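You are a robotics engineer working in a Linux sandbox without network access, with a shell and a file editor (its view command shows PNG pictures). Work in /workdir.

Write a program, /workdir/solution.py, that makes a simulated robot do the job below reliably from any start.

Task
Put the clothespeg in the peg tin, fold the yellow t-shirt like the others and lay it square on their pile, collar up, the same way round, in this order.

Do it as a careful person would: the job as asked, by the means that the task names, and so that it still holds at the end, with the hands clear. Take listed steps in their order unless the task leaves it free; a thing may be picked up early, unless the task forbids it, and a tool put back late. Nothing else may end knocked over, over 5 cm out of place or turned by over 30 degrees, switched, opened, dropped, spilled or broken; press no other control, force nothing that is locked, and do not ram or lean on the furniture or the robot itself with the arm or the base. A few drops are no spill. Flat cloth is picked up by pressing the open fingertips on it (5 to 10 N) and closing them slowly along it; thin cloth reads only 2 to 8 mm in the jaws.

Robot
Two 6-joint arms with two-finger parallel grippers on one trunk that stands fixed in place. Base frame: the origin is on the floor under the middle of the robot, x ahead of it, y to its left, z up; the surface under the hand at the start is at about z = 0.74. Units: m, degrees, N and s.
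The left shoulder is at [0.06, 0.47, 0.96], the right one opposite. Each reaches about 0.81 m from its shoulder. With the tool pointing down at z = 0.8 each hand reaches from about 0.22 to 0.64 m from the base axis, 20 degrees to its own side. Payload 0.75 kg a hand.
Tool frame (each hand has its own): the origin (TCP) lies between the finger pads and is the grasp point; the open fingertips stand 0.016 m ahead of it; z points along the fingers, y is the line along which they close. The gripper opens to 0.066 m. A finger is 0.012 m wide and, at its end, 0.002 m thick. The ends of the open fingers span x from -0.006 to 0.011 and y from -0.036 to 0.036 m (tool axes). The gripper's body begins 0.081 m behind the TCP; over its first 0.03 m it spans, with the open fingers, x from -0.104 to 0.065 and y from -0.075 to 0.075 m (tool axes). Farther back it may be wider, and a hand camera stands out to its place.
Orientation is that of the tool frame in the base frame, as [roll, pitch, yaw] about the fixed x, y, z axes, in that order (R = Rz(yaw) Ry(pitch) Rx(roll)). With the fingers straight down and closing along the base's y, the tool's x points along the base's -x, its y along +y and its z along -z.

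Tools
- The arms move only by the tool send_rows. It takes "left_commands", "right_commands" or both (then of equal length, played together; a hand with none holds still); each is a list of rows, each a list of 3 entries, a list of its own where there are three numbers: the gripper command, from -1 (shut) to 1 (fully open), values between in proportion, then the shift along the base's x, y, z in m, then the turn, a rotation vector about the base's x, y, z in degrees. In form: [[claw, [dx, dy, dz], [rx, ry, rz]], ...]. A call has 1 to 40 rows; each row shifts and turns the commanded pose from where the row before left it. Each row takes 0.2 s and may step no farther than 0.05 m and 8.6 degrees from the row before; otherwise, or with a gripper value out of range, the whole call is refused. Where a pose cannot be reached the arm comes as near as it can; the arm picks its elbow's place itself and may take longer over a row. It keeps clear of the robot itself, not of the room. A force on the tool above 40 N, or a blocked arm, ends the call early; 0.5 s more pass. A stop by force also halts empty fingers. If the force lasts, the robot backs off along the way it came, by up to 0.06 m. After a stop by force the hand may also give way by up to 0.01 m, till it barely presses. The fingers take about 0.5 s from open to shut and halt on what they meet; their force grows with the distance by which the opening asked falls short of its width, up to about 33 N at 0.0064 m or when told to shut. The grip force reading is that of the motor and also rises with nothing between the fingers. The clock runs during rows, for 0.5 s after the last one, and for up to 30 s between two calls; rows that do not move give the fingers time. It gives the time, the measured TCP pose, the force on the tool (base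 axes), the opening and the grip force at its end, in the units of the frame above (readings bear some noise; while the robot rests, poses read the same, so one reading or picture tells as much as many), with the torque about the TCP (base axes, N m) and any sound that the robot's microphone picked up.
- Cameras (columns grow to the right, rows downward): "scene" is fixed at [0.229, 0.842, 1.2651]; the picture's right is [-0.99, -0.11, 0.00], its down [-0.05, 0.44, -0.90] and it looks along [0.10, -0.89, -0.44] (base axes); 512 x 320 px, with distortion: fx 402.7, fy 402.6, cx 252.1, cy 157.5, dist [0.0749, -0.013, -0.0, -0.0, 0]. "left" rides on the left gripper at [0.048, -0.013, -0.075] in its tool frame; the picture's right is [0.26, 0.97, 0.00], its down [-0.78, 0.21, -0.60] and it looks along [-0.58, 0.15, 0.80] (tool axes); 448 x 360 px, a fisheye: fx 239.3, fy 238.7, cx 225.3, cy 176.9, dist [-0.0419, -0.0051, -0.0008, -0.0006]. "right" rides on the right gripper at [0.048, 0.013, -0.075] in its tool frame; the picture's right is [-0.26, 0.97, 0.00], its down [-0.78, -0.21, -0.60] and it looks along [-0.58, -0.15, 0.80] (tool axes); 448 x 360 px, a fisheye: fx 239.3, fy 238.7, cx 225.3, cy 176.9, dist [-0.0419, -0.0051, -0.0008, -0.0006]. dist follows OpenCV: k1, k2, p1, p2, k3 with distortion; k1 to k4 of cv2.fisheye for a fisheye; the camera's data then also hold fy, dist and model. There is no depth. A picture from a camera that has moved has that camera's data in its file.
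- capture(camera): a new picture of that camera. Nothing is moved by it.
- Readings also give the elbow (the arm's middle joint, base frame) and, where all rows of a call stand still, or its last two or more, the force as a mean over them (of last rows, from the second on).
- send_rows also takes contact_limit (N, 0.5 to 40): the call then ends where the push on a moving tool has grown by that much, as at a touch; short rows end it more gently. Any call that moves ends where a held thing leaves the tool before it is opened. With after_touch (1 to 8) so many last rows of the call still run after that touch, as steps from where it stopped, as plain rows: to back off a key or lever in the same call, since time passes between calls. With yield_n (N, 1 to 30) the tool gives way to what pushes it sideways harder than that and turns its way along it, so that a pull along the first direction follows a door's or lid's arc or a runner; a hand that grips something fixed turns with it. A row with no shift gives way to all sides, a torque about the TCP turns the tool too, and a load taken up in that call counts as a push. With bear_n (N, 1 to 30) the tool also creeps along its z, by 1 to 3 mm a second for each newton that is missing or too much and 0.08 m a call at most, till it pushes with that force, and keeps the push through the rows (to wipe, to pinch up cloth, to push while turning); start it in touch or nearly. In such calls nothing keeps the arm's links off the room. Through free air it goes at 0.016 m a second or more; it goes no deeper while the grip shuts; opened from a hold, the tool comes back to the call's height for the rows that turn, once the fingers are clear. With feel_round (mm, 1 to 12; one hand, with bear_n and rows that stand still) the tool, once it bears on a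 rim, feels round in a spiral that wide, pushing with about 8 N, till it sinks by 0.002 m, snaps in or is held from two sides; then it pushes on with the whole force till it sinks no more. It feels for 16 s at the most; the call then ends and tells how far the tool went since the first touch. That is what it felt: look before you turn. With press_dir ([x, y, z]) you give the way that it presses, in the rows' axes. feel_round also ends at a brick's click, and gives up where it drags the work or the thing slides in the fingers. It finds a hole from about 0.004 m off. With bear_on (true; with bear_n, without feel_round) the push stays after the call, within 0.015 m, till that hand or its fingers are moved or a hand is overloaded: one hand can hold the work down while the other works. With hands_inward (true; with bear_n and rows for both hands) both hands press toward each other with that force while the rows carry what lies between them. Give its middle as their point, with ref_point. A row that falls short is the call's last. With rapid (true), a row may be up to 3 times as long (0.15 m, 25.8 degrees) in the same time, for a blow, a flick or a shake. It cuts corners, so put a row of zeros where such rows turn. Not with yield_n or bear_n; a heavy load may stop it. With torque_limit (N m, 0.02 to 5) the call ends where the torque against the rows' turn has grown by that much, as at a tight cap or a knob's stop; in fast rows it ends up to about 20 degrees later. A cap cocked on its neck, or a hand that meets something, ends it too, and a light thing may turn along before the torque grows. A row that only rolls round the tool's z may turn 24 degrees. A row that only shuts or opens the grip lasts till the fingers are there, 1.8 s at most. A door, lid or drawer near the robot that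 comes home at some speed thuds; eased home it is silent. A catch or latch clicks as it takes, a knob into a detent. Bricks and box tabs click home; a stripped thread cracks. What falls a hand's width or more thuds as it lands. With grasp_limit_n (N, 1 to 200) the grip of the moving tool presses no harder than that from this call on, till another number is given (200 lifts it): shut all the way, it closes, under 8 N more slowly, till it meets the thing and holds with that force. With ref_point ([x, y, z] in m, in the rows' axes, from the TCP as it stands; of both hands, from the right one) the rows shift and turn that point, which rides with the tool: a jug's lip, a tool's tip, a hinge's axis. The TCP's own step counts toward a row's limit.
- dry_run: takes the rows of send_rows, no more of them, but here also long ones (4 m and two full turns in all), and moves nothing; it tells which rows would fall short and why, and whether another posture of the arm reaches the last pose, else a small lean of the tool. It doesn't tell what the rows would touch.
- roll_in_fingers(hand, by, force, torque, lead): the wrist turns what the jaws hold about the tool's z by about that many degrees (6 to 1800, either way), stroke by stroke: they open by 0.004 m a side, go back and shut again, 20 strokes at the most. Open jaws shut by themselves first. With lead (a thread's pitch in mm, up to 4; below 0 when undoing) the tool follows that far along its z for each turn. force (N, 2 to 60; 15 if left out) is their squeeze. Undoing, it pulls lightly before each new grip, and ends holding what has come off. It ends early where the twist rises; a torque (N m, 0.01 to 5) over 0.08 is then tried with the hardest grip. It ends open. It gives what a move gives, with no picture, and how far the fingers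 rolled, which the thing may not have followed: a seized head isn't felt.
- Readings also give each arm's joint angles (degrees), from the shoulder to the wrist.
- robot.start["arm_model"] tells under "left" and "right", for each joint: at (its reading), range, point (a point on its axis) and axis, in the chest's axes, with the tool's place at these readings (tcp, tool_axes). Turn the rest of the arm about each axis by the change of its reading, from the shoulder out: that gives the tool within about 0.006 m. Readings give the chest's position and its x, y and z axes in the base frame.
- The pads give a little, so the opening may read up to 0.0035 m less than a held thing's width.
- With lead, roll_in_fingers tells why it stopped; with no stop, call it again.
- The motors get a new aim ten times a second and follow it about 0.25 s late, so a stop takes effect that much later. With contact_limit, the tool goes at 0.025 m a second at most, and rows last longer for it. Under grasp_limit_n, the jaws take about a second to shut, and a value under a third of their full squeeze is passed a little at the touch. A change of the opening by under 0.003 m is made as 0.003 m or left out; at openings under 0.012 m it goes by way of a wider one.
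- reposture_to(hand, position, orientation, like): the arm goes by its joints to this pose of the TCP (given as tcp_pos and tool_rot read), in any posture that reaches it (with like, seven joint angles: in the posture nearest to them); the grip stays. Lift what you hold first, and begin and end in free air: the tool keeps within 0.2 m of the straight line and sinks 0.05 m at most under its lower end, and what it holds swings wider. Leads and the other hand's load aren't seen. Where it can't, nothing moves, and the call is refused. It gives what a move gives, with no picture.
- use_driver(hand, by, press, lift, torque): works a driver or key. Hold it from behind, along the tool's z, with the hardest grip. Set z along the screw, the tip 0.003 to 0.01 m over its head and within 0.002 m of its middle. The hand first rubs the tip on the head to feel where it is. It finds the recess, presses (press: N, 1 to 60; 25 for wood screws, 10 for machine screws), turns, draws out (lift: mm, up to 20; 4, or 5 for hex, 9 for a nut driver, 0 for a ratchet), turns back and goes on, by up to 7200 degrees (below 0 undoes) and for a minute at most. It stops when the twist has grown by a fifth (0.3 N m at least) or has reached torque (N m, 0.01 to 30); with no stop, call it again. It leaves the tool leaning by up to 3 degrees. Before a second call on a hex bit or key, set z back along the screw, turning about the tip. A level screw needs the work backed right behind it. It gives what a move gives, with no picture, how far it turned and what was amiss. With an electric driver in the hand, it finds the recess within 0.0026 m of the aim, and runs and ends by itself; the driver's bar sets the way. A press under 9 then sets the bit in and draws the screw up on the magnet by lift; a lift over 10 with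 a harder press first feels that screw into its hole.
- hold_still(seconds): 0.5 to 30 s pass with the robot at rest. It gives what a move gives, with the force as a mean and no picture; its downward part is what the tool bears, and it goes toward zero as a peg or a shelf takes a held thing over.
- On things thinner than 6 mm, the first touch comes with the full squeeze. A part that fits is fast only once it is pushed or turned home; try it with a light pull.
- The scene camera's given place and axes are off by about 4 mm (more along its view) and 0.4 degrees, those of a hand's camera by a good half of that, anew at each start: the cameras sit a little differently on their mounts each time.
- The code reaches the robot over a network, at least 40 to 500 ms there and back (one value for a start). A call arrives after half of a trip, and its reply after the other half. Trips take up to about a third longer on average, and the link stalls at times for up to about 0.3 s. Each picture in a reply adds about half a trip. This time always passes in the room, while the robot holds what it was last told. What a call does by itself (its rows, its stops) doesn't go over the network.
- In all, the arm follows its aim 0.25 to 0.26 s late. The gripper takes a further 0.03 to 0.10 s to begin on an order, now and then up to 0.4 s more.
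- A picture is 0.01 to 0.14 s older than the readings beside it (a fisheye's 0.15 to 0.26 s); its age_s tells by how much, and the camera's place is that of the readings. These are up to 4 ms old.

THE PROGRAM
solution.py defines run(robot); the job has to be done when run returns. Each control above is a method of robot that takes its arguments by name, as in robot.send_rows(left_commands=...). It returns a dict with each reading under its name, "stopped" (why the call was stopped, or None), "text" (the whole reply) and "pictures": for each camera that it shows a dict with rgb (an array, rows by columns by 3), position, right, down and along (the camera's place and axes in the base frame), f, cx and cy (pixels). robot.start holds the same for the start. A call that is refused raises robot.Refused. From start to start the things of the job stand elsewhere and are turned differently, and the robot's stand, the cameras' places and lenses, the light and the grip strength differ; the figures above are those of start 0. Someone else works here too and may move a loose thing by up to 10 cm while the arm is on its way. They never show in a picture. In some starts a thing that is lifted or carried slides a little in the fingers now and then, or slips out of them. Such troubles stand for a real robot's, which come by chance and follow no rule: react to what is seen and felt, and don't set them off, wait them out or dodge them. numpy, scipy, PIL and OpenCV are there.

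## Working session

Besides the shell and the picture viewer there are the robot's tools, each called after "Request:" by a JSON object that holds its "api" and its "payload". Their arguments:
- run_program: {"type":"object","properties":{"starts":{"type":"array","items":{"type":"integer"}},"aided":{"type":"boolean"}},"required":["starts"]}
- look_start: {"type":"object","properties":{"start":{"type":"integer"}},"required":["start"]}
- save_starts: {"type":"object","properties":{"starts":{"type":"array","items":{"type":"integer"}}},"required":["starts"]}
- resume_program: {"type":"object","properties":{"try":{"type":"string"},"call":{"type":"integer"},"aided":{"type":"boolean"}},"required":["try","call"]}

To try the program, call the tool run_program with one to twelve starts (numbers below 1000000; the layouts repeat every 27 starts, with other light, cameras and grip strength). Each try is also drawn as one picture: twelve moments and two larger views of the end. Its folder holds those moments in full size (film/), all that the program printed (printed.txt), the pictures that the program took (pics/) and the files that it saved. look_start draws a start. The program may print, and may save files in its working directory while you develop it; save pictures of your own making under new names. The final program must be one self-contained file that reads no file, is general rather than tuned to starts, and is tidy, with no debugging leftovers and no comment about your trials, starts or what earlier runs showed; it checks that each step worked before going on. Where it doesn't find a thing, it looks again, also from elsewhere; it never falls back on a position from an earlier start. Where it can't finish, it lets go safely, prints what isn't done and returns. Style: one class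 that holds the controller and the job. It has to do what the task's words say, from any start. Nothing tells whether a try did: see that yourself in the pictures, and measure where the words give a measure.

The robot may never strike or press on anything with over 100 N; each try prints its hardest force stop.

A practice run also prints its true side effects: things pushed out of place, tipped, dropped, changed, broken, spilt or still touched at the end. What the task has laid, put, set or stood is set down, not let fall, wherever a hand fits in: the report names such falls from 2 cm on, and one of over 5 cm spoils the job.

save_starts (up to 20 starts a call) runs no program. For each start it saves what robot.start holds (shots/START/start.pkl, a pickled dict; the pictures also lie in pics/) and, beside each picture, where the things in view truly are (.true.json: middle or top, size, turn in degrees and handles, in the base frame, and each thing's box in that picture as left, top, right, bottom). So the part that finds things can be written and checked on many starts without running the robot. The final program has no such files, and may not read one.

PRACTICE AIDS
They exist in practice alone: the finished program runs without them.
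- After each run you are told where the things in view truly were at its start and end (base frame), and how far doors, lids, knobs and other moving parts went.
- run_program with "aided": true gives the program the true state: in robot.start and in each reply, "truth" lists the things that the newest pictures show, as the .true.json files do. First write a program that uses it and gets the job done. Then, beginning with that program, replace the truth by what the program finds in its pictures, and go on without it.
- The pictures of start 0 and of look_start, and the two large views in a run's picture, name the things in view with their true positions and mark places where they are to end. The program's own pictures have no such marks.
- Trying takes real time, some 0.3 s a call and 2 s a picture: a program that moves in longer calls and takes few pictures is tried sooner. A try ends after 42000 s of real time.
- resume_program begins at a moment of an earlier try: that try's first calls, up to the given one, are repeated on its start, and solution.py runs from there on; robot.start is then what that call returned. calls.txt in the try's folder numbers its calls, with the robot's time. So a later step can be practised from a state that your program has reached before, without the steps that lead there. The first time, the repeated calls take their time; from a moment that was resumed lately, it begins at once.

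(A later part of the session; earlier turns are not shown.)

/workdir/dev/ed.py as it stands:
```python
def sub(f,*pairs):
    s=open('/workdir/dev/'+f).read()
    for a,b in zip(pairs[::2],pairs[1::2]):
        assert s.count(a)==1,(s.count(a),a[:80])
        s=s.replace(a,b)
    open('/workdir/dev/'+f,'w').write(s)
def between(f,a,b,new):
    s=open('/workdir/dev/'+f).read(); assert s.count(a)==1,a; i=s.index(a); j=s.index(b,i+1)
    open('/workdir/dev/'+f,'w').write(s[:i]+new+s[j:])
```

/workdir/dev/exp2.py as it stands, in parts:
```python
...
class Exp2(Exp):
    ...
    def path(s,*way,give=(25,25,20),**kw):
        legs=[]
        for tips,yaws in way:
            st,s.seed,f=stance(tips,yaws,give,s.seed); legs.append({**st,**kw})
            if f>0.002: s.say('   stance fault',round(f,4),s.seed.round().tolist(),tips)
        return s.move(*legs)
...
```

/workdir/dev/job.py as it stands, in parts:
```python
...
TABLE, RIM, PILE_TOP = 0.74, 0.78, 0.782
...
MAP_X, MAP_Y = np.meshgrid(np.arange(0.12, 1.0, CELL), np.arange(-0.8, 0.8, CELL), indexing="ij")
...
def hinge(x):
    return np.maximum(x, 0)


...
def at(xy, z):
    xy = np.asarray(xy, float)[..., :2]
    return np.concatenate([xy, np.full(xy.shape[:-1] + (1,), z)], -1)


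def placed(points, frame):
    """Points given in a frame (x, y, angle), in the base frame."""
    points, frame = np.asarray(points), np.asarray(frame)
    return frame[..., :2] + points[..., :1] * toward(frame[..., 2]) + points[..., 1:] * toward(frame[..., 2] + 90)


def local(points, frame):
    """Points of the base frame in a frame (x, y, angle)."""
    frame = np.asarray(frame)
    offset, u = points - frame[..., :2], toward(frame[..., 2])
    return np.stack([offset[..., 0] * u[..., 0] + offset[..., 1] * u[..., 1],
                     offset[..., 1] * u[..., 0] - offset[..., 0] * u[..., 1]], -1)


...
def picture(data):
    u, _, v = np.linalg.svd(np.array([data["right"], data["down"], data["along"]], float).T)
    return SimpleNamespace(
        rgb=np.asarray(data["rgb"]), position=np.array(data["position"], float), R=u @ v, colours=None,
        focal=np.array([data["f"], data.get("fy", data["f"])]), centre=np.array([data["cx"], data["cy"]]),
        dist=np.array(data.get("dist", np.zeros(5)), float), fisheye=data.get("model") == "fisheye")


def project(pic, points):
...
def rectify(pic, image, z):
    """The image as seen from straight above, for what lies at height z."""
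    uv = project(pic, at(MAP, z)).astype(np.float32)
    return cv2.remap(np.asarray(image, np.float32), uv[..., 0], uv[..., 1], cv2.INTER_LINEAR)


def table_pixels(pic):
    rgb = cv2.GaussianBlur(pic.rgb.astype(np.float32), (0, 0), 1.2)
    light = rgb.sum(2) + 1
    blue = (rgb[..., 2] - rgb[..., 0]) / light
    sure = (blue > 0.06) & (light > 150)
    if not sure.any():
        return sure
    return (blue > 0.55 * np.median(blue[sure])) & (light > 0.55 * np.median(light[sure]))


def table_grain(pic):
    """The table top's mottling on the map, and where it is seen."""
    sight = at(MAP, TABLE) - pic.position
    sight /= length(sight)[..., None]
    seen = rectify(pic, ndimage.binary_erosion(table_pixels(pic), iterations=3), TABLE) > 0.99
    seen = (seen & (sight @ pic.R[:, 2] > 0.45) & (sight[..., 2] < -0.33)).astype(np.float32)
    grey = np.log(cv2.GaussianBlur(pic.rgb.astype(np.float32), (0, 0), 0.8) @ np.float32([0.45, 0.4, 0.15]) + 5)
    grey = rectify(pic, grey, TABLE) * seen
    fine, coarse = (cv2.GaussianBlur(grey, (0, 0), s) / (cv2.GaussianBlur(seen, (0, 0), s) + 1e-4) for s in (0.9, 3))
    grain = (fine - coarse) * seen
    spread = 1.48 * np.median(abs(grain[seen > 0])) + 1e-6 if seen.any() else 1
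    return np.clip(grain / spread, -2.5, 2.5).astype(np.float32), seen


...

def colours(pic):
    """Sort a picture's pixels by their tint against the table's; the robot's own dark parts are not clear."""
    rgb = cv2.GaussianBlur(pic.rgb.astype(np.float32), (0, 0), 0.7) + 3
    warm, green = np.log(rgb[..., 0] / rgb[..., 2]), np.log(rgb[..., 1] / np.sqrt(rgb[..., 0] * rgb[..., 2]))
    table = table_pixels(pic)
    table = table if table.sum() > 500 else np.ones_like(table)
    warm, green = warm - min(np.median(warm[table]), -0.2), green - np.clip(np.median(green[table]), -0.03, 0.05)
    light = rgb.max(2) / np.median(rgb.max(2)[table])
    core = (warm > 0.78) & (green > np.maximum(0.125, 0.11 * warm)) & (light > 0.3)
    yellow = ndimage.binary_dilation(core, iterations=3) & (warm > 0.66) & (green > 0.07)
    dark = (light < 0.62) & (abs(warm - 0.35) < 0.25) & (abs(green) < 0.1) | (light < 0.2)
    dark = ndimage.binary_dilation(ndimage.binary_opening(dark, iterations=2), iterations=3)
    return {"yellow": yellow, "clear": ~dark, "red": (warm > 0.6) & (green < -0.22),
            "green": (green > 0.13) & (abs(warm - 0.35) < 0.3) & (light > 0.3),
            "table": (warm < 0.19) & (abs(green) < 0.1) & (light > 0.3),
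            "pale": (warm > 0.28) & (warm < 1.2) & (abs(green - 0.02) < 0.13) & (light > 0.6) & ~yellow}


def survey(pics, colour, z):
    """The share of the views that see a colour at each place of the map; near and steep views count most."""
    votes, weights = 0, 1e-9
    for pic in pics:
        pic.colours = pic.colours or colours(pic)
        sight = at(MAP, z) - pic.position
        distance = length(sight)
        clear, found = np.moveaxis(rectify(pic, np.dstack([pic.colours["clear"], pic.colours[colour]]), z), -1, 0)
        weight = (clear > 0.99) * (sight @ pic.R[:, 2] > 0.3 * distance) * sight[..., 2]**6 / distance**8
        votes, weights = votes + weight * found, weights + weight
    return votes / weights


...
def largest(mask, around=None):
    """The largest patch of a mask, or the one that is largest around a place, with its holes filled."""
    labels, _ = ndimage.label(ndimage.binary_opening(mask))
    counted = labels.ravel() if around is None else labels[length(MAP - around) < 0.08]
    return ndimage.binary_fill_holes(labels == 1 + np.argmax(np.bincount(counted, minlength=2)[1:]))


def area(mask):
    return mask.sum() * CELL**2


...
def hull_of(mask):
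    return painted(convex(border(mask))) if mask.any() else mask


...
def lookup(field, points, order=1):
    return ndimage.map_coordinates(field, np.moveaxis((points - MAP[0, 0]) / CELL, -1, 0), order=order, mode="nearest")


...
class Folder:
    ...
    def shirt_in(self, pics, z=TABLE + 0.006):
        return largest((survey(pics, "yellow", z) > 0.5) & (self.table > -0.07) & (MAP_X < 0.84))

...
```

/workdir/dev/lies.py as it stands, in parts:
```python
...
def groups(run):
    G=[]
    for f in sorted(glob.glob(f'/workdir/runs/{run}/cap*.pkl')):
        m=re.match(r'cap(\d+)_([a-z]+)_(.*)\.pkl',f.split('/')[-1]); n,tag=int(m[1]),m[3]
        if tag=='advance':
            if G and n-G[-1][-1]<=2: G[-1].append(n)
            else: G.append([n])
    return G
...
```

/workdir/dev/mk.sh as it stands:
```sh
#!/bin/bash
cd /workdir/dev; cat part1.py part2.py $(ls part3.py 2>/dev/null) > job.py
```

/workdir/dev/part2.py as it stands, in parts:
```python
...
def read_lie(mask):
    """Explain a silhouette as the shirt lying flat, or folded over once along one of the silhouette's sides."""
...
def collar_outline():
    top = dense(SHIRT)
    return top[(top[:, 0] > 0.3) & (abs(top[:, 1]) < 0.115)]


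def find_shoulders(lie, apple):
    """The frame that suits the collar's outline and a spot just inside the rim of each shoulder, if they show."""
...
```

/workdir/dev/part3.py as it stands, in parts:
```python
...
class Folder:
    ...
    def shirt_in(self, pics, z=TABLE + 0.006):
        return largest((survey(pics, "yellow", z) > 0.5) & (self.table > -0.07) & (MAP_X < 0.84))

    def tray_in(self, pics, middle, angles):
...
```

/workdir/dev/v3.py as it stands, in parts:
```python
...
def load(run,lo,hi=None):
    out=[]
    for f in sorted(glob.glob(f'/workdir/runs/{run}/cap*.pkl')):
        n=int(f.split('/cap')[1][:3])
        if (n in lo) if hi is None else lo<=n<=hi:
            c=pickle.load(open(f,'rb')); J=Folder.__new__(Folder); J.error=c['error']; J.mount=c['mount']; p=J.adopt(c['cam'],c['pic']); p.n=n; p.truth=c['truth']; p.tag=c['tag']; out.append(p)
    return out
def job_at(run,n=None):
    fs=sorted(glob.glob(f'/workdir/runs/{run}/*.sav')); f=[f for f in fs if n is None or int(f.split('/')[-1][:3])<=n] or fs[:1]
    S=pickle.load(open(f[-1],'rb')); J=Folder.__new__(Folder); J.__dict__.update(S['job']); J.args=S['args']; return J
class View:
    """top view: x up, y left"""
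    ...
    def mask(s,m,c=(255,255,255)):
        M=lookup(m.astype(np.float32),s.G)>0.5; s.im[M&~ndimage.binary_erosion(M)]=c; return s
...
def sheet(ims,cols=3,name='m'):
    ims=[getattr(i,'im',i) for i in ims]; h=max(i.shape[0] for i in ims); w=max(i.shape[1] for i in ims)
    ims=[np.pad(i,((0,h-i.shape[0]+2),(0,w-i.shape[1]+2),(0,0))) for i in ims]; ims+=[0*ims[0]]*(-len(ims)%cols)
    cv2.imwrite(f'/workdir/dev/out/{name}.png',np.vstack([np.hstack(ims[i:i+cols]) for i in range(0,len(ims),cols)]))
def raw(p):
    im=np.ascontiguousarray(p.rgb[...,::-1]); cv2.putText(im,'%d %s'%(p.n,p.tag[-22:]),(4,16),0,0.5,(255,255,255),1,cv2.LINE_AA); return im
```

```bash
cd /workdir/dev; cat > t_lie.py <<'E'
from lies import *
for run in sys.argv[1:]:
    G=groups(run); J=job_at(run,G[0][0]); print(run)
    for ns in G[1:]:
        P=load(run,ns); m=J.shirt_in(P)
        if area(m)<0.01: continue
        ap=m&(survey(P,'red',TABLE+0.006)>0.5); lie=read_lie(m); b=find_shoulders(lie,ap&False); t=P[-1].truth.get('yellow t-shirt',{})
        if b: print('  ',ns[0],'ov %.2f'%lie.overlap,'apple %.2f'%(area(ap)/APPLE_AREA),(local(MAP[ap].mean(0),b.frame)-[APPLE,0]).round(3) if ap.any() else '', 'neck',(local(np.array(t['neck'][:2]),b.frame)-[0.407,0]).round(3) if t else '', 'share %.2f'%np.mean(abs(lookup(lie.depth, placed(collar_outline(), b.frame))) < 0.007))
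E
python t_lie.py 023_start30 023_start35 023_start40 023_start41 023_start49 023_start53; ls ../runs
```

```text
023_start30
   181 ov 0.93 apple 0.00  neck [0.011 0.002] share 1.00
   196 ov 0.91 apple 1.02 [-0.009  0.007] neck [0.01  0.002] share 1.00
023_start35
   109 ov 0.81 apple 0.76 [-0.005 -0.004] neck [0.007 0.007] share 1.00
   151 ov 0.86 apple 0.00  neck [0.003 0.011] share 0.83
   231 ov 0.76 apple 0.05 [0.017 0.006] neck [0.007 0.01 ] share 1.00
   241 ov 0.81 apple 0.11 [0.018 0.007] neck [0.008 0.007] share 1.00
   252 ov 0.76 apple 0.00  neck [0.008 0.012] share 0.98
023_start40
   164 ov 0.91 apple 0.15 [0.014 0.001] neck [-0.001  0.005] share 1.00
   179 ov 0.93 apple 1.07 [-0.011  0.001] neck [0.003 0.007] share 1.00
   189 ov 0.93 apple 1.05 [-0.008  0.001] neck [0.002 0.005] share 1.00
   199 ov 0.92 apple 1.02 [-0.006 -0.001] neck [0.003 0.006] share 1.00
   209 ov 0.92 apple 1.05 [-0.006  0.002] neck [0.003 0.007] share 1.00
   220 ov 0.92 apple 0.98 [-0.008  0.   ] neck [0.003 0.008] share 1.00
023_start41
   229 ov 0.84 apple 0.00  neck [-0.214 -0.155] share 0.85
   239 ov 0.83 apple 0.00  neck [-0.214 -0.153] share 0.83
   254 ov 0.76 apple 0.00  neck [0.002 0.005] share 0.98
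023_start49
   150 ov 0.95 apple 0.59 [0.009 0.001] neck [0.002 0.006] share 1.00
   165 ov 0.94 apple 0.99 [-0.003  0.001] neck [0.004 0.003] share 1.00
023_start53
   118 ov 0.92 apple 0.86 [-0.005  0.007] neck [ 0.01  -0.006] share 0.90
   133 ov 0.92 apple 0.94 [-0.005  0.005] neck [ 0.009 -0.001] share 1.00
002_start1
004_start0
005_start2
005_start21
005_start8
006_start0
006_start1
006_start12
006_start2
006_start21
006_start7
007_start22
007_start24
007_start4
008_start19
008_start21
008_start7
009_start19
010_start21
011_start1
011_start10
011_start12
012_start21
013_start21
014_start21
015_start21
016_start21
017_start20
017_start3
017_start5
018_start12
018_start20
018_start26
018_start3
018_start7
018_start8
019_start0
019_start12
019_start21
020_start12
021_start12
022_start12
023_start30
023_start35
023_start40
023_start41
023_start49
023_start53
```

```bash
cd /workdir/dev; python - <<'E'
from ed import *
sub('part3.py','''        return largest((survey(pics, "yellow", z) > 0.5) & (self.table > -0.07) & (MAP_X < 0.84))
''','''        """The shirt's silhouette, with the apple printed on it."""
        yellow, red = (survey(pics, colour, z) * (self.table > -0.07) * (MAP_X < 0.84) for colour in ("yellow", "red"))
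        return largest(yellow + red * hull_of(largest(yellow > 0.5)) > 0.5)
''')
E
./mk.sh; python t_lie.py 023_start30 023_start35 023_start40 023_start41 023_start49 023_start53;  python lies.py 023_start35:109,151,166 023_start41:165,202,229,254 023_start40:135
```

```text
023_start30
   181 ov 0.93 apple 0.00  neck [0.011 0.002] share 1.00
   196 ov 0.91 apple 1.02 [-0.009  0.007] neck [0.01  0.002] share 1.00
023_start35
   109 ov 0.81 apple 0.76 [-0.005 -0.004] neck [0.007 0.007] share 1.00
   151 ov 0.86 apple 0.00  neck [0.003 0.011] share 0.83
   231 ov 0.76 apple 0.05 [0.017 0.006] neck [0.007 0.01 ] share 1.00
   241 ov 0.81 apple 0.11 [0.018 0.007] neck [0.008 0.007] share 1.00
   252 ov 0.77 apple 0.13 [0.018 0.009] neck [0.008 0.012] share 0.98
023_start40
   164 ov 0.91 apple 0.15 [0.014 0.001] neck [-0.001  0.005] share 1.00
   179 ov 0.93 apple 1.07 [-0.011  0.001] neck [0.003 0.007] share 1.00
   189 ov 0.93 apple 1.05 [-0.008  0.001] neck [0.002 0.005] share 1.00
   199 ov 0.92 apple 1.02 [-0.006 -0.001] neck [0.003 0.006] share 1.00
   209 ov 0.92 apple 1.05 [-0.006  0.002] neck [0.003 0.007] share 1.00
   220 ov 0.92 apple 0.98 [-0.008  0.   ] neck [0.003 0.008] share 1.00
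023_start41
   229 ov 0.89 apple 0.94 [-0.074 -0.018] neck [-0.214 -0.155] share 0.85
   239 ov 0.89 apple 0.97 [-0.072 -0.014] neck [-0.214 -0.153] share 0.83
   254 ov 0.76 apple 0.00  neck [0.002 0.005] share 0.98
023_start49
   150 ov 0.95 apple 0.59 [0.009 0.001] neck [0.002 0.006] share 1.00
   165 ov 0.94 apple 0.99 [-0.003  0.001] neck [0.004 0.003] share 1.00
023_start53
   118 ov 0.92 apple 0.86 [-0.005  0.007] neck [ 0.01  -0.006] share 0.90
   133 ov 0.92 apple 0.94 [-0.005  0.005] neck [ 0.009 -0.001] share 1.00
```

View /workdir/dev/out/m.png

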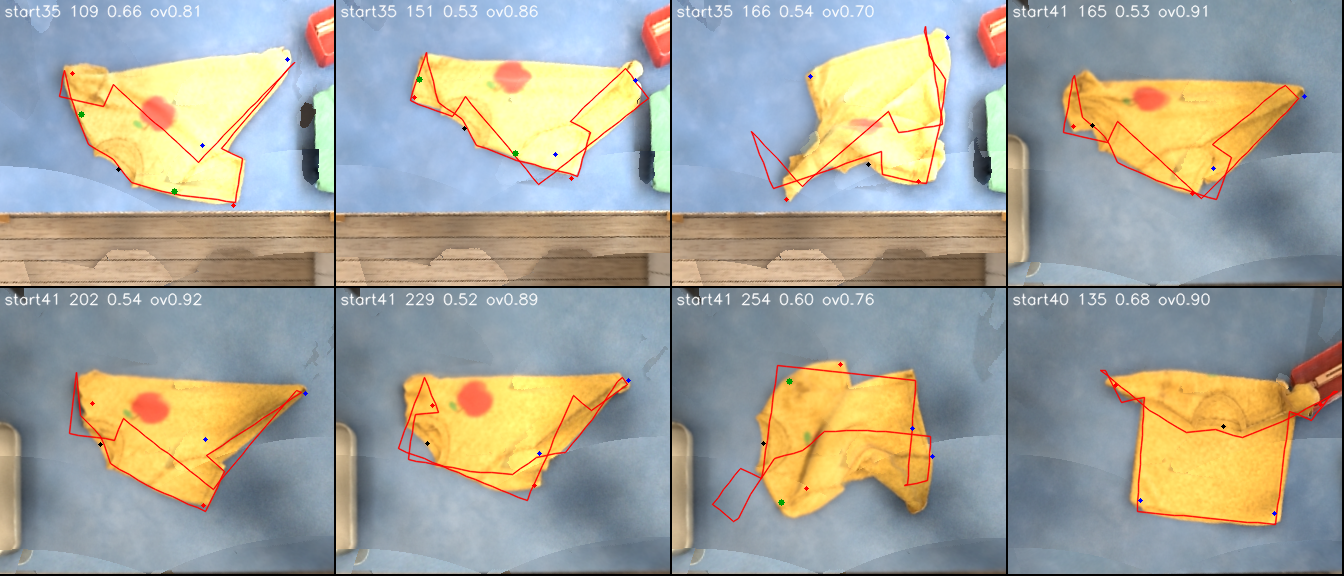

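```bash
cd /workdir/dev; cat > t.py <<'E'
from lies import *
run='023_start35'; J=job_at(run,151); ims=[]
for ns in groups(run):
    if not any(abs(ns[0]-w)<3 for w in (109,151)): continue
    P=load(run,ns); m=J.shirt_in(P); red=survey(P,'red',TABLE+0.006)>0.5
    print(ns,area(red&hull_of(m))/APPLE_AREA,area(red&m)/APPLE_AREA)
    for p in P[:4]:
        im=raw(p); c=p.colours; im2=im.copy(); im2[c['red']]=(255,0,0); im2[c['yellow']]=(0,160,0); ims+=[im2]
    V=View(P,z=TABLE+0.006,xr=(0.22,0.82),yr=(-0.28,0.42),res=0.0017).mask(m,(0,0,0)).mask(red,(255,0,0)); ims.append(V.im)
    ims.append(raw(P[2]))
sheet(ims,3)
E
python t.py
```

```text
[109, 110, 112, 113, 114] 0.7587096774193548 0.7587096774193548
[151, 152, 154, 155, 156] 0.3303225806451613 0.0
```

View /workdir/dev/out/m.png

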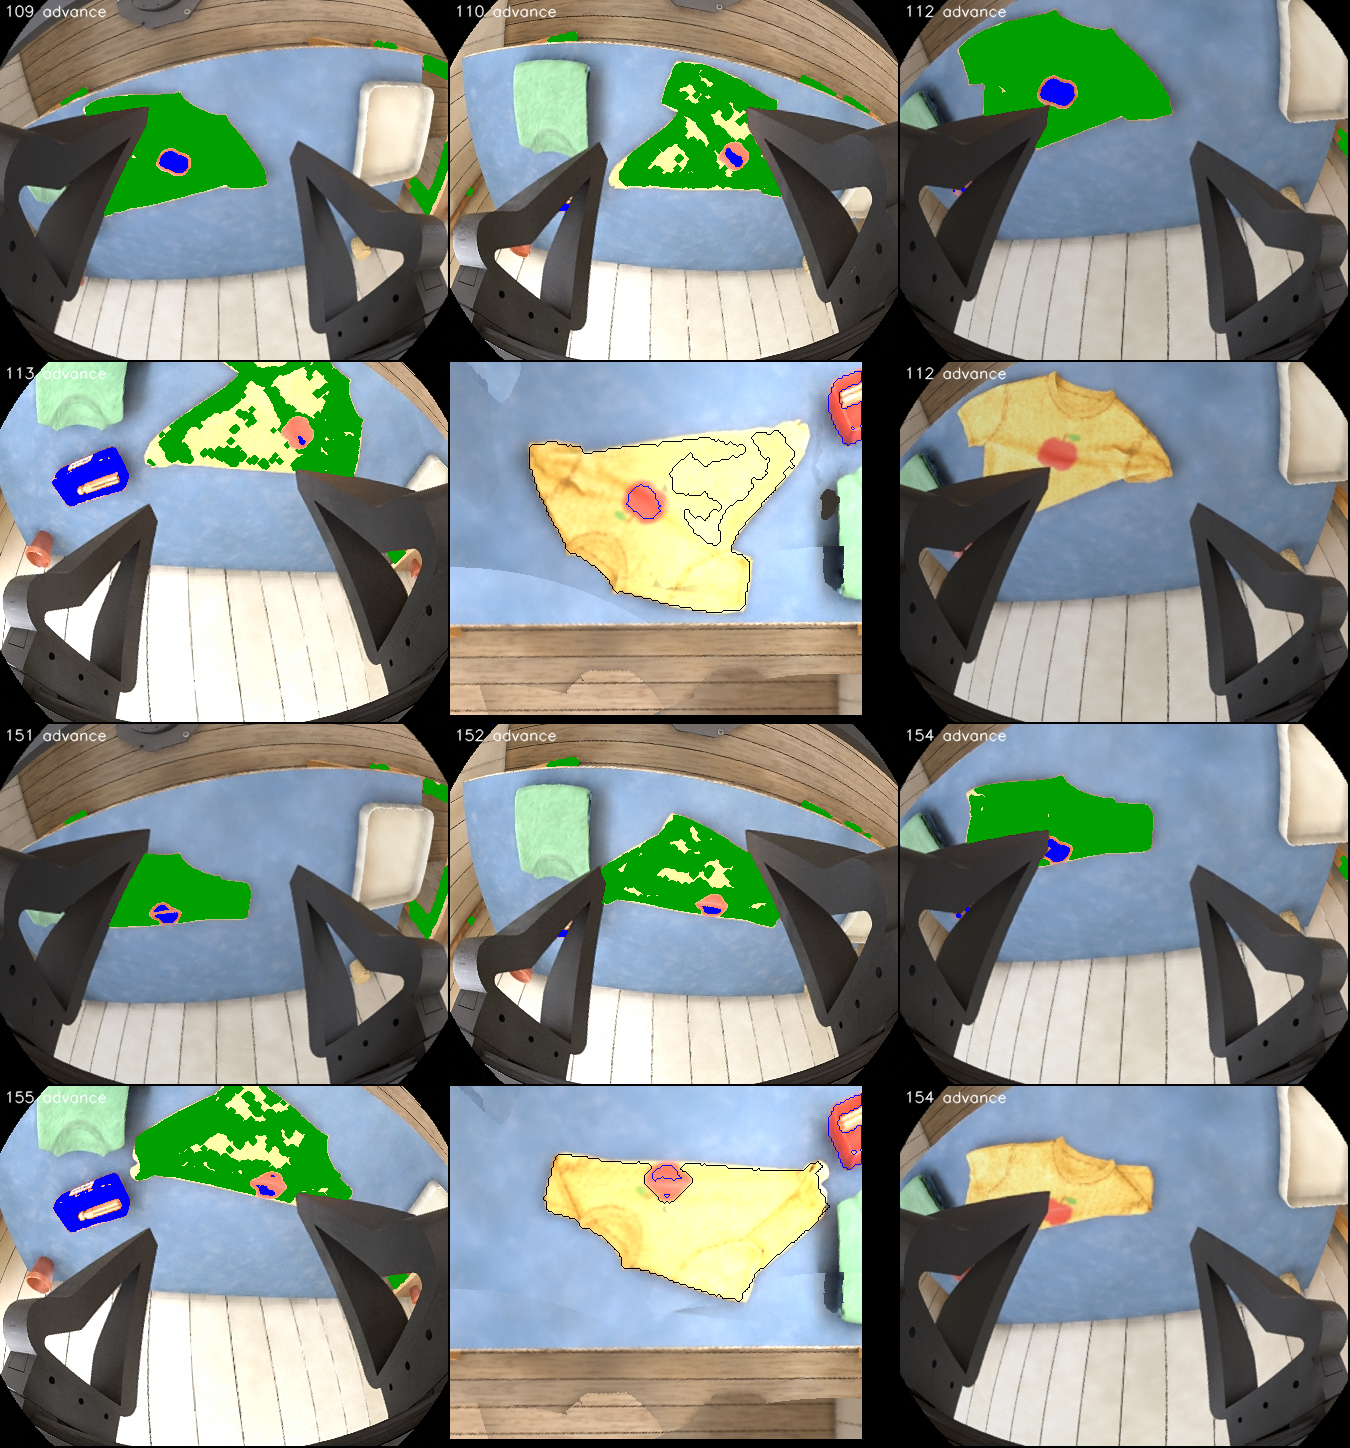

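Request:
{"api": "save_starts", "payload": {"starts": [100,101,102,103,104,105,106,107,108,109,110,111,112,113,114,115,116,117,118,119]}}

```text
shots/100: start.pkl, pics/000_scene.true.json, pics/000_right.true.json, pics/000_left.true.json
shots/101: start.pkl, pics/000_scene.true.json, pics/000_right.true.json, pics/000_left.true.json
shots/102: start.pkl, pics/000_scene.true.json, pics/000_right.true.json, pics/000_left.true.json
shots/103: start.pkl, pics/000_scene.true.json, pics/000_right.true.json, pics/000_left.true.json
shots/104: start.pkl, pics/000_scene.true.json, pics/000_right.true.json, pics/000_left.true.json
shots/105: start.pkl, pics/000_scene.true.json, pics/000_right.true.json, pics/000_left.true.json
shots/106: start.pkl, pics/000_scene.true.json, pics/000_right.true.json, pics/000_left.true.json
shots/107: start.pkl, pics/000_scene.true.json, pics/000_right.true.json, pics/000_left.true.json
shots/108: start.pkl, pics/000_scene.true.json, pics/000_right.true.json, pics/000_left.true.json
shots/109: start.pkl, pics/000_scene.true.json, pics/000_right.true.json, pics/000_left.true.json
shots/110: start.pkl, pics/000_scene.true.json, pics/000_right.true.json, pics/000_left.true.json
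shots/111: start.pkl, pics/000_scene.true.json, pics/000_right.true.json, pics/000_left.true.json
shots/112: start.pkl, pics/000_scene.true.json, pics/000_right.true.json, pics/000_left.true.json
shots/113: start.pkl, pics/000_scene.true.json, pics/000_right.true.json, pics/000_left.true.json
shots/114: start.pkl, pics/000_scene.true.json, pics/000_right.true.json, pics/000_left.true.json
shots/115: start.pkl, pics/000_scene.true.json, pics/000_right.true.json, pics/000_left.true.json
shots/116: start.pkl, pics/000_scene.true.json, pics/000_right.true.json, pics/000_left.true.json
shots/117: start.pkl, pics/000_scene.true.json, pics/000_right.true.json, pics/000_left.true.json
shots/118: start.pkl, pics/000_scene.true.json, pics/000_right.true.json, pics/000_left.true.json
shots/119: start.pkl, pics/000_scene.true.json, pics/000_right.true.json, pics/000_left.true.json
```

Request:
{"api": "save_starts", "payload": {"starts": [120,121,122,123,124,125,126,127,128,129,130,131,132,133,134,135,136,137,138,139]}}

```text
shots/120: start.pkl, pics/000_scene.true.json, pics/000_right.true.json, pics/000_left.true.json
shots/121: start.pkl, pics/000_scene.true.json, pics/000_right.true.json, pics/000_left.true.json
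shots/122: start.pkl, pics/000_scene.true.json, pics/000_right.true.json, pics/000_left.true.json
shots/123: start.pkl, pics/000_scene.true.json, pics/000_right.true.json, pics/000_left.true.json
shots/124: start.pkl, pics/000_scene.true.json, pics/000_right.true.json, pics/000_left.true.json
shots/125: start.pkl, pics/000_scene.true.json, pics/000_right.true.json, pics/000_left.true.json
shots/126: start.pkl, pics/000_scene.true.json, pics/000_right.true.json, pics/000_left.true.json
shots/127: start.pkl, pics/000_scene.true.json, pics/000_right.true.json, pics/000_left.true.json
shots/128: start.pkl, pics/000_scene.true.json, pics/000_right.true.json, pics/000_left.true.json
shots/129: start.pkl, pics/000_scene.true.json, pics/000_right.true.json, pics/000_left.true.json
shots/130: start.pkl, pics/000_scene.true.json, pics/000_right.true.json, pics/000_left.true.json
shots/131: start.pkl, pics/000_scene.true.json, pics/000_right.true.json, pics/000_left.true.json
shots/132: start.pkl, pics/000_scene.true.json, pics/000_right.true.json, pics/000_left.true.json
shots/133: start.pkl, pics/000_scene.true.json, pics/000_right.true.json, pics/000_left.true.json
shots/134: start.pkl, pics/000_scene.true.json, pics/000_right.true.json, pics/000_left.true.json
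shots/135: start.pkl, pics/000_scene.true.json, pics/000_right.true.json, pics/000_left.true.json
shots/136: start.pkl, pics/000_scene.true.json, pics/000_right.true.json, pics/000_left.true.json
shots/137: start.pkl, pics/000_scene.true.json, pics/000_right.true.json, pics/000_left.true.json
shots/138: start.pkl, pics/000_scene.true.json, pics/000_right.true.json, pics/000_left.true.json
shots/139: start.pkl, pics/000_scene.true.json, pics/000_right.true.json, pics/000_left.true.json
```

```bash
cd /workdir; ls shots | tr '\n' ' '; ls shots/100 shots/100/pics; python -c "
import json; d=json.load(open('/workdir/shots/100/pics/000_right.true.json')); print(d if len(str(d))<3000 else str(d)[:3000])"
```

```text
0 1 10 100 101 102 103 104 105 106 107 108 109 11 110 111 112 113 114 115 116 117 118 119 12 120 121 122 123 124 125 126 127 128 129 13 130 131 132 133 134 135 136 137 138 139 14 15 16 17 18 19 2 20 21 22 23 24 25 26 3 4 5 6 7 8 9 shots/100:
pics
start.pkl

shots/100/pics:
000_left.json
000_left.png
000_left.true.json
000_right.json
000_right.png
000_right.true.json
000_scene.json
000_scene.png
000_scene.true.json
{'time_s': 0.0, 'things': [{'name': 'clothespeg', 'centre': [0.391, 0.093, 0.748], 'size': [0.111, 0.016, 0.016], 'yaw': -67.0, 'tilt': 0, 'foot_top_z': [0.74, 0.756], 'box': [296, 56, 365, 111]}, {'name': 'wash tin', 'top': [0.686, -0.432, 0.744], 'size': [0.154, 0.079], 'yaw': -94.0}, {'name': 'yellow t-shirt', 'centre': [0.465, 0.314, 0.777], 'corners': [[0.428, 0.418, 0.748], [0.358, 0.322, 0.746], [0.426, 0.224, 0.747], [0.566, 0.309, 0.784]], 'top_z': 0.849, 'own_corners': [[0.449, 0.293, 0.745], [0.458, 0.345, 0.746], [0.431, 0.398, 0.745], [0.515, 0.267, 0.745]], 'lies_open': 0.18, 'neck': [0.462, 0.34, 0.813], 'box': [378, 46, 458, 147]}, {'name':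 'washing tray', 'centre': [0.461, 0.321, 0.76], 'size': [0.23, 0.27, 0.04], 'yaw': -91.0, 'tilt': 0, 'foot_top_z': [0.74, 0.78], 'box': [354, 10, 474, 148]}, {'name': 'folded green t-shirt', 'centre': [0.432, -0.345, 0.771], 'size': [0.189, 0.229, 0.021], 'yaw': -74.0, 'tilt': 0, 'foot_top_z': [0.761, 0.782], 'box': [32, 91, 132, 204]}, {'name': 'folded blue t-shirt', 'centre': [0.445, -0.344, 0.75], 'size': [0.189, 0.229, 0.021], 'yaw': -77.0, 'tilt': 0, 'foot_top_z': [0.738, 0.762], 'box': [76, 93, 134, 163]}]}
```

```bash
cd /workdir/dev; cat > t_col.py <<'E'
from v3 import *
import json,os
def feats(pic):
    rgb = cv2.GaussianBlur(pic.rgb.astype(np.float32), (0, 0), 0.7) + 3
    warm, green = np.log(rgb[..., 0] / rgb[..., 2]), np.log(rgb[..., 1] / np.sqrt(rgb[..., 0] * rgb[..., 2]))
    table = table_pixels(pic); table = table if table.sum() > 500 else np.ones_like(table)
    tw,tg,tl=np.median(warm[table]),np.median(green[table]),np.median(rgb.max(2)[table])
    return np.dstack([warm-min(tw,-0.2),green-np.clip(tg,-0.03,0.05),rgb.max(2)/tl]),(tw,tg,tl)
def sample(pic,F,pts):
    uv=project(pic,pts); ok=((pts-pic.position)@pic.R[:,2]>0.05)&(uv>3).all(-1)&(uv[:,0]<F.shape[1]-4)&(uv[:,1]<F.shape[0]-4)
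    uv=uv[ok].round().astype(int); c=colours(pic)['clear'][uv[:,1],uv[:,0]]; return F[uv[:,1],uv[:,0]][c]
if __name__=='__main__':
  rows=[]
  for k in sorted(map(int,os.listdir('/workdir/shots'))):
    S=pickle.load(open(f'/workdir/shots/{k}/start.pkl','rb')); T={}
    for f in glob.glob(f'/workdir/shots/{k}/pics/*.true.json'):
        for t in json.load(open(f))['things']: T[t['name']]=t
    for cam,d in S['pictures'].items():
        pic=picture(d); F,tab=feats(pic); g=np.stack(np.mgrid[-1:1:15j,-1:1:15j],-1).reshape(-1,2); r={}
        if 'yellow t-shirt' in T: r['y']=sample(pic,F,at(T['yellow t-shirt']['centre'][:2]+g*0.04,0.79))
        if 'folded green t-shirt' in T: r['g']=sample(pic,F,at(T['folded green t-shirt']['centre'][:2]+g*0.04,0.782))
        rows.append((k,cam,tab,r))
  pickle.dump(rows,open('out/cols.pkl','wb'))
  Y=[(np.median(r['y'],0),np.percentile(r['y'][:,0],15),k,cam,tab) for k,cam,tab,r in rows if len(r.get('y',[]))>80]
  Y.sort(key=lambda y:y[0][0])
  for y in Y[:14]+Y[-4:]: print('yellow',y[0].round(2),round(y[1],2),y[2],y[3],np.round(y[4],2))
  G=[(np.median(r['g'],0),k,cam,tab) for k,cam,tab,r in rows if len(r.get('g',[]))>80]
  G.sort(key=lambda y:y[0][1])
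  for y in G[:10]+G[-3:]: print('green',y[0].round(2),y[1],y[2],np.round(y[3],2))
  print('green warm',np.percentile([g[0][0] for g in G],[0,5,50,95,100]).round(2))
  print('table',np.percentile([t for _,_,t,_ in rows],[0,5,50,95,100],axis=0).round(2))
  for n in (109,110,112,113,152,155):
    p=load('023_start35',[n])[0]; F,tab=feats(p); J=job_at('023_start35',151); print(n,np.round(tab,2))
    if n<120: print('  y',np.percentile(sample(p,F,at([0.54,-0.05]+g*0.03,0.745)),[5,50,95],axis=0).round(2).tolist(),' apple',np.percentile(sample(p,F,at([0.582,0.09]+g*0.015,0.745)),[5,50,95],axis=0).round(2).tolist()) if n!=112 else 0
E
python t_col.py
```

```text
yellow [0.68 0.05 0.32] 0.61 112 right [-2.1000e-01  2.0000e-02  1.4744e+02]
yellow [0.7  0.02 0.33] 0.64 123 right [-1.2000e-01 -1.0000e-02  1.4576e+02]
yellow [0.7  0.02 0.34] 0.65 109 right [-1.700e-01  2.000e-02  1.507e+02]
yellow [0.96 0.23 1.31] 0.69 23 left [ -0.24   0.   196.59]
yellow [0.98 0.14 1.07] 0.56 127 right [ -0.27  -0.   190.11]
yellow [1.15 0.24 1.49] 1.02 131 left [-2.7000e-01  3.0000e-02  1.7221e+02]
yellow [1.17 0.24 1.34] 0.88 117 left [ -0.2    0.   184.09]
yellow [1.18 0.26 1.36] 1.1 134 right [-2.3000e-01 -2.0000e-02  1.8754e+02]
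yellow [1.19 0.21 1.46] 0.66 127 left [ -0.26   0.   158.16]
yellow [1.19 0.18 1.09] 0.55 19 right [-3.2000e-01 -1.0000e-02  1.8322e+02]
yellow [1.2  0.2  1.03] 1.03 4 right [ -0.33   0.   199.29]
yellow [1.21 0.26 1.4 ] 0.93 6 left [-2.900e-01  1.000e-02  1.837e+02]
yellow [1.21 0.23 1.48] 0.9 132 left [ -0.16   0.   147.97]
yellow [1.22 0.23 1.15] 1.04 117 right [-2.1000e-01 -2.0000e-02  1.7564e+02]
yellow [1.59 0.29 1.62] 1.43 123 left [ 3.800e-01 -1.000e-02  1.344e+02]
yellow [1.6  0.28 1.03] 1.51 120 scene [-3.8000e-01 -2.0000e-02  1.3286e+02]
yellow [1.6  0.3  1.28] 1.53 109 scene [-2.6000e-01  1.0000e-02  1.2969e+02]
yellow [1.71 0.28 1.61] 1.63 124 scene [-1.10e-01 -4.00e-02  1.13e+02]
green [0.26 0.14 1.15] 23 scene [-2.4000e-01  2.0000e-02  1.5123e+02]
green [0.35 0.16 1.34] 122 scene [-2.8000e-01  1.0000e-02  1.3206e+02]
green [0.33 0.16 1.29] 129 scene [-3.0000e-01 -1.0000e-02  1.6407e+02]
green [0.33 0.16 1.51] 102 scene [-2.2000e-01 -1.0000e-02  1.2769e+02]
green [0.34 0.17 1.29] 12 scene [-3.1000e-01  1.0000e-02  1.2547e+02]
green [0.33 0.17 1.22] 110 scene [-3.000e-01 -1.000e-02  1.354e+02]
green [0.34 0.17 1.22] 19 scene [-3.2000e-01 -3.0000e-02  1.3088e+02]
green [0.33 0.17 1.24] 7 scene [-3.0000e-01  1.0000e-02  1.7218e+02]
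green [0.32 0.17 1.23] 21 scene [ -0.39   0.   164.21]
green [0.32 0.17 1.22] 0 scene [ -0.31  -0.   145.42]
green [0.32 0.27 1.2 ] 139 scene [-2.9000e-01 -1.0000e-02  1.3412e+02]
green [0.34 0.28 1.22] 103 scene [-2.7000e-01  1.0000e-02  1.2235e+02]
green [0.32 0.28 1.25] 1 scene [-2.9000e-01  1.0000e-02  1.0859e+02]
green warm [0.26 0.3  0.33 0.36 0.47]
table [[-4.5000e-01 -4.0000e-02  9.9470e+01]
 [-3.9000e-01 -2.0000e-02  1.1653e+02]
 [-2.6000e-01 -0.0000e+00  1.5292e+02]
 [-1.6000e-01  2.0000e-02  1.8754e+02]
 [ 3.8000e-01  5.0000e-02  2.1785e+02]]
109 [-3.5e-01 -1.0e-02  2.0e+02]
  y [[0.83, 0.16, 0.79], [0.85, 0.18, 1.25], [0.88, 0.21, 1.29]]  apple [[1.25, -0.34, 1.2], [1.41, -0.31, 1.26], [1.56, -0.26, 1.29]]
110 [ -0.32  -0.   212.92]
  y [[0.06, -0.02, 0.92], [0.8, 0.22, 1.21], [0.91, 0.24, 1.21]]  apple [[1.09, -0.29, 1.18], [1.22, -0.24, 1.21], [1.4, -0.2, 1.21]]
112 [-3.5000e-01 -1.0000e-02  1.6465e+02]
113 [-3.2000e-01 -1.0000e-02  2.1817e+02]
  y [[0.07, -0.01, 0.87], [0.74, 0.22, 1.18], [0.95, 0.27, 1.18]]  apple [[1.06, -0.22, 1.17], [1.14, -0.2, 1.18], [1.2, -0.18, 1.18]]
152 [ -0.33  -0.   211.58]
155 [ -0.32  -0.   213.87]
```

```bash
cd /workdir/dev; cat > t.py <<'E'
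from t_col import *
rows=pickle.load(open('out/cols.pkl','rb')); rows.sort(key=lambda r:-r[2][0]); ims=[]
for k,cam,tab,r in rows[:6]:
    print(k,cam,np.round(tab,2)); pic=picture(pickle.load(open(f'/workdir/shots/{k}/start.pkl','rb'))['pictures'][cam]); pic.n=k; pic.tag=cam
    im=raw(pic); c=colours(pic); im2=im.copy()
    for n,col in dict(table=(255,120,0),pale=(255,255,255),green=(0,160,0),yellow=(0,255,255),red=(0,0,255)).items(): im2[c[n]]=col
    im2[~c['clear']]=0
    ims+=[cv2.resize(i,None,fx=0.75,fy=0.75,interpolation=cv2.INTER_AREA) for i in (im,im2)]
sheet(ims,4)
E
python t.py
```

```text
123 left [ 3.800e-01 -1.000e-02  1.344e+02]
124 scene [-1.10e-01 -4.00e-02  1.13e+02]
123 right [-1.2000e-01 -1.0000e-02  1.4576e+02]
24 right [-1.2000e-01 -4.0000e-02  1.7098e+02]
25 left [-1.4000e-01  1.0000e-02  1.6628e+02]
130 right [-1.5000e-01 -1.0000e-02  1.3754e+02]
```

View /workdir/dev/out/m.png

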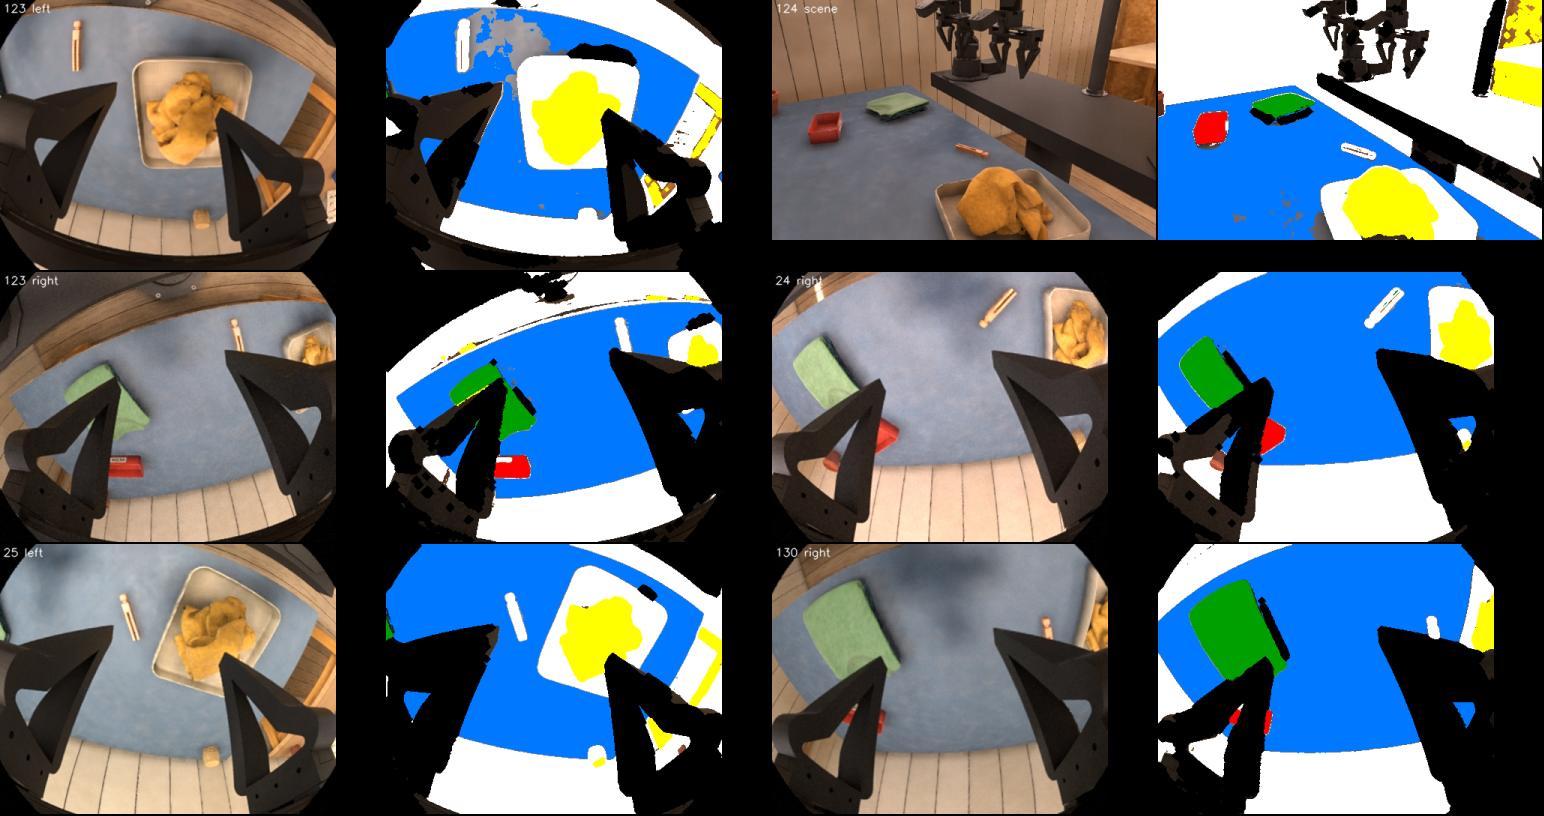

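```bash
cd /workdir/dev; cp job.py out/job_old.py; python - <<'E'
from ed import *
between('part1.py','def table_pixels(pic):','def table_grain(pic):','''def tints(pic):
    """Each pixel's warmth, greenness and brightness against the table's; that is the bluest wide thing in view."""
    rgb = cv2.GaussianBlur(pic.rgb.astype(np.float32), (0, 0), 0.7) + 3
    warm, green = np.log(rgb[..., 0] / rgb[..., 2]), np.log(rgb[..., 1] / np.sqrt(rgb[..., 0] * rgb[..., 2]))
    light = rgb.max(2)
    lit = light > 0.4 * np.percentile(light, 80)
    table = lit & (warm < np.percentile(warm[lit], 8) + 0.13)
    return warm - np.median(warm[table]), green - np.median(green[table]), light / np.median(light[table])


''')
sub('part1.py','''    seen = rectify(pic, ndimage.binary_erosion(table_pixels(pic), iterations=3), TABLE) > 0.99
''','''    warm, green, light = (cv2.GaussianBlur(tint, (0, 0), 1) for tint in tints(pic))
    table = (warm < 0.14) & (abs(green) < 0.1) & (light > 0.55)
    seen = rectify(pic, ndimage.binary_erosion(table, iterations=3), TABLE) > 0.99
''')
between('part1.py','def colours(pic):','def survey(','''def colours(pic):
    """Sort a picture's pixels by their tints, which glare washes out; the robot's own dark parts are not clear."""
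    warm, green, light = tints(pic)
    glare = hinge(cv2.GaussianBlur(pic.rgb[..., 0].astype(np.float32), (0, 0), 0.7) - 225) / 30
    core = (warm > 0.78 - 0.28 * glare) & (green > np.maximum(0.125 - 0.02 * glare, 0.11 * warm)) & (light > 0.3)
    yellow = ndimage.binary_dilation(core, iterations=3) & (warm > 0.66 - 0.2 * glare) & (green > 0.07)
    dark = (light < 0.62) & (abs(warm - 0.35) < 0.25) & (abs(green) < 0.1) | (light < 0.2)
    dark = ndimage.binary_dilation(ndimage.binary_opening(dark, iterations=2), iterations=3)
    return {"yellow": yellow, "clear": ~dark, "red": (warm > 0.6) & (green < 0.13 * glare - 0.22),
            "green": (green > 0.13) & (abs(warm - 0.35) < 0.3) & (light > 0.3) & ~yellow,
            "table": (warm < 0.19) & (abs(green) < 0.1) & (light > 0.3),
            "pale": (warm > 0.28) & (warm < 1.2) & (abs(green - 0.02) < 0.13) & (light > 0.6) & ~yellow}


''')
E
./mk.sh; cat > t.py <<'E'
from v3 import *
import os; sys.path.insert(0,'out'); import job_old
R=[]
def check(pic,name):
    a,b=job_old.colours(pic),colours(pic); R.append((name,pic,{k:int((a[k]!=b[k]).sum()) for k in a}))
for k in sorted(map(int,os.listdir('/workdir/shots'))):
    for cam,d in pickle.load(open(f'/workdir/shots/{k}/start.pkl','rb'))['pictures'].items(): check(picture(d),f'{k} {cam}')
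import random; random.seed(0)
for f in random.sample(glob.glob('/workdir/runs/02*/cap*.pkl')+glob.glob('/workdir/runs/01[89]*/cap*.pkl'),500):
    check(picture(pickle.load(open(f,'rb'))['pic']),f.split('/')[3][4:]+' '+f.split('/')[4][3:12])
ims=[]; shown=set()
for key in ('table','yellow','clear','pale','green','red'):
    R.sort(key=lambda r:-r[2][key]); print(key,[(r[0],r[2][key]) for r in R[:6]],'median',R[len(R)//2][2][key])
    for name,pic,_ in [r for r in R[:8] if r[0].split()[0] not in shown][:1]:
        shown.add(name.split()[0]); pic.n=0; pic.tag=name+' '+key; im=raw(pic); row=[im]
        for c in (job_old.colours(pic),colours(pic)):
            im2=im.copy()
            for n,col in dict(table=(255,120,0),pale=(255,255,255),green=(0,160,0),yellow=(0,255,255),red=(0,0,255)).items(): im2[c[n]]=col
            im2[~c['clear']]=0; row.append(im2)
        ims+=[cv2.resize(i,(260,200),interpolation=cv2.INTER_AREA) for i in row]
sheet(ims,6)
E
time python t.py
```

```text
table [('start49 074_scene', 55841), ('start49 160_scene', 55571), ('start49 016_scene', 55152), ('start49 146_scene', 54927), ('start49 034_scene', 54829), ('start49 098_scene', 54576)] median 5
yellow [('start35 197_right', 6535), ('start49 146_scene', 6376), ('start49 016_scene', 5532), ('start35 194_right', 5498), ('start49 034_scene', 5348), ('start49 170_scene', 5142)] median 1
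clear [('start49 098_scene', 27767), ('start49 074_scene', 27497), ('start49 175_scene', 27204), ('start49 034_scene', 27042), ('start49 187_scene', 26455), ('start49 170_scene', 26151)] median 18
pale [('start49 175_scene', 44786), ('start49 016_scene', 41855), ('start49 034_scene', 40036), ('start49 098_scene', 39442), ('start49 160_scene', 38542), ('start49 074_scene', 38066)] median 28
green [('start49 016_scene', 1965), ('start49 034_scene', 1903), ('start49 170_scene', 1799), ('start49 187_scene', 1782), ('start35 179_right', 1734), ('start49 074_scene', 1705)] median 0
red [('start35 170_right', 326), ('start49 311_right', 307), ('start35 110_right', 282), ('start49 175_scene', 274), ('start12 133_right', 269), ('start12 206_right', 266)] median 0
real	1m3.302s
user	0m47.245s
sys	0m5.261s
```

View /workdir/dev/out/m.png

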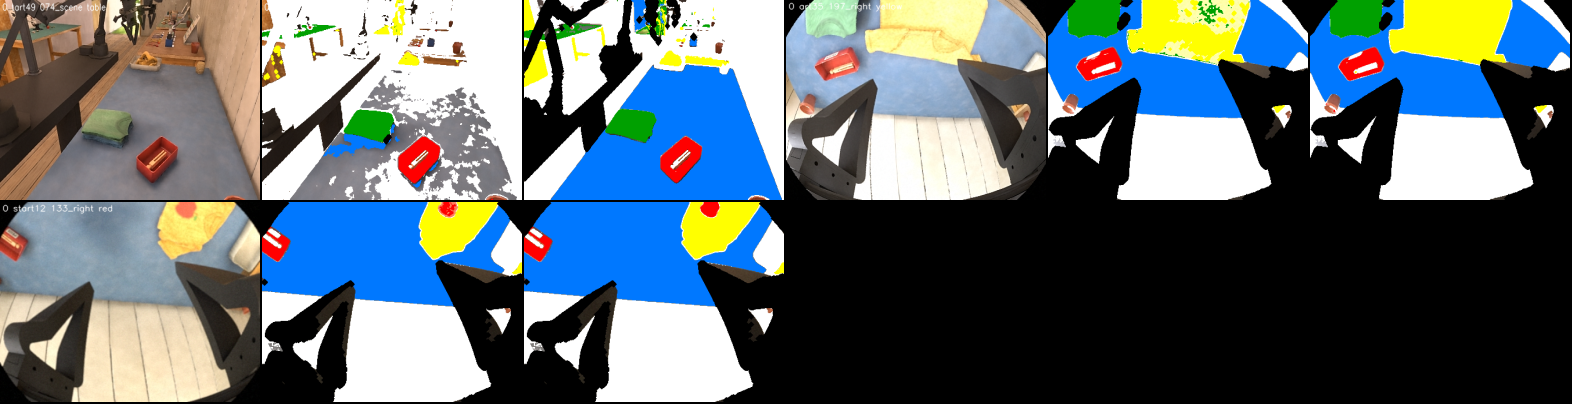

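```bash
cd /workdir/dev; python - <<'E'
s=open('t.py').read()
s=s.replace("ims=[]; shown=set()","ims=[]; shown=set(); R=[r for r in R if not ('start49' in r[0] and 'scene' in r[0]) and 'start35' not in r[0]]")
s=s.replace("for name,pic,_ in [r for r in R[:8] if r[0].split()[0] not in shown][:1]:","for _ in range(2):\n        name,pic,_=[r for r in R if r[0].split()[0] not in shown][0]")
open('t.py','w').write(s)
E
python t.py
```

```text
table [('123 left', 8620), ('124 scene', 3069), ('123 right', 1890), ('24 right', 1770), ('25 left', 1221), ('132 left', 808)] median 4
yellow [('123 left', 1429), ('124 scene', 1026), ('23 left', 977), ('start30 039_left_', 742), ('start30 168_left_', 723), ('start30 036_left_', 628)] median 1
clear [('123 left', 22767), ('123 right', 11124), ('124 scene', 10648), ('24 right', 10524), ('109 right', 3759), ('130 right', 2909)] median 17
pale [('123 left', 3072), ('24 right', 1956), ('123 right', 1803), ('25 scene', 1798), ('124 scene', 1391), ('start30 328_right', 1198)] median 26
green [('114 scene', 328), ('123 scene', 218), ('107 scene', 209), ('139 scene', 153), ('23 left', 144), ('start30 030_left_', 122)] median 0
red [('start49 311_right', 307), ('start12 133_right', 269), ('start12 206_right', 266), ('start49 290_right', 255), ('start12 319_right', 237), ('start49 342_right', 229)] median 0
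```

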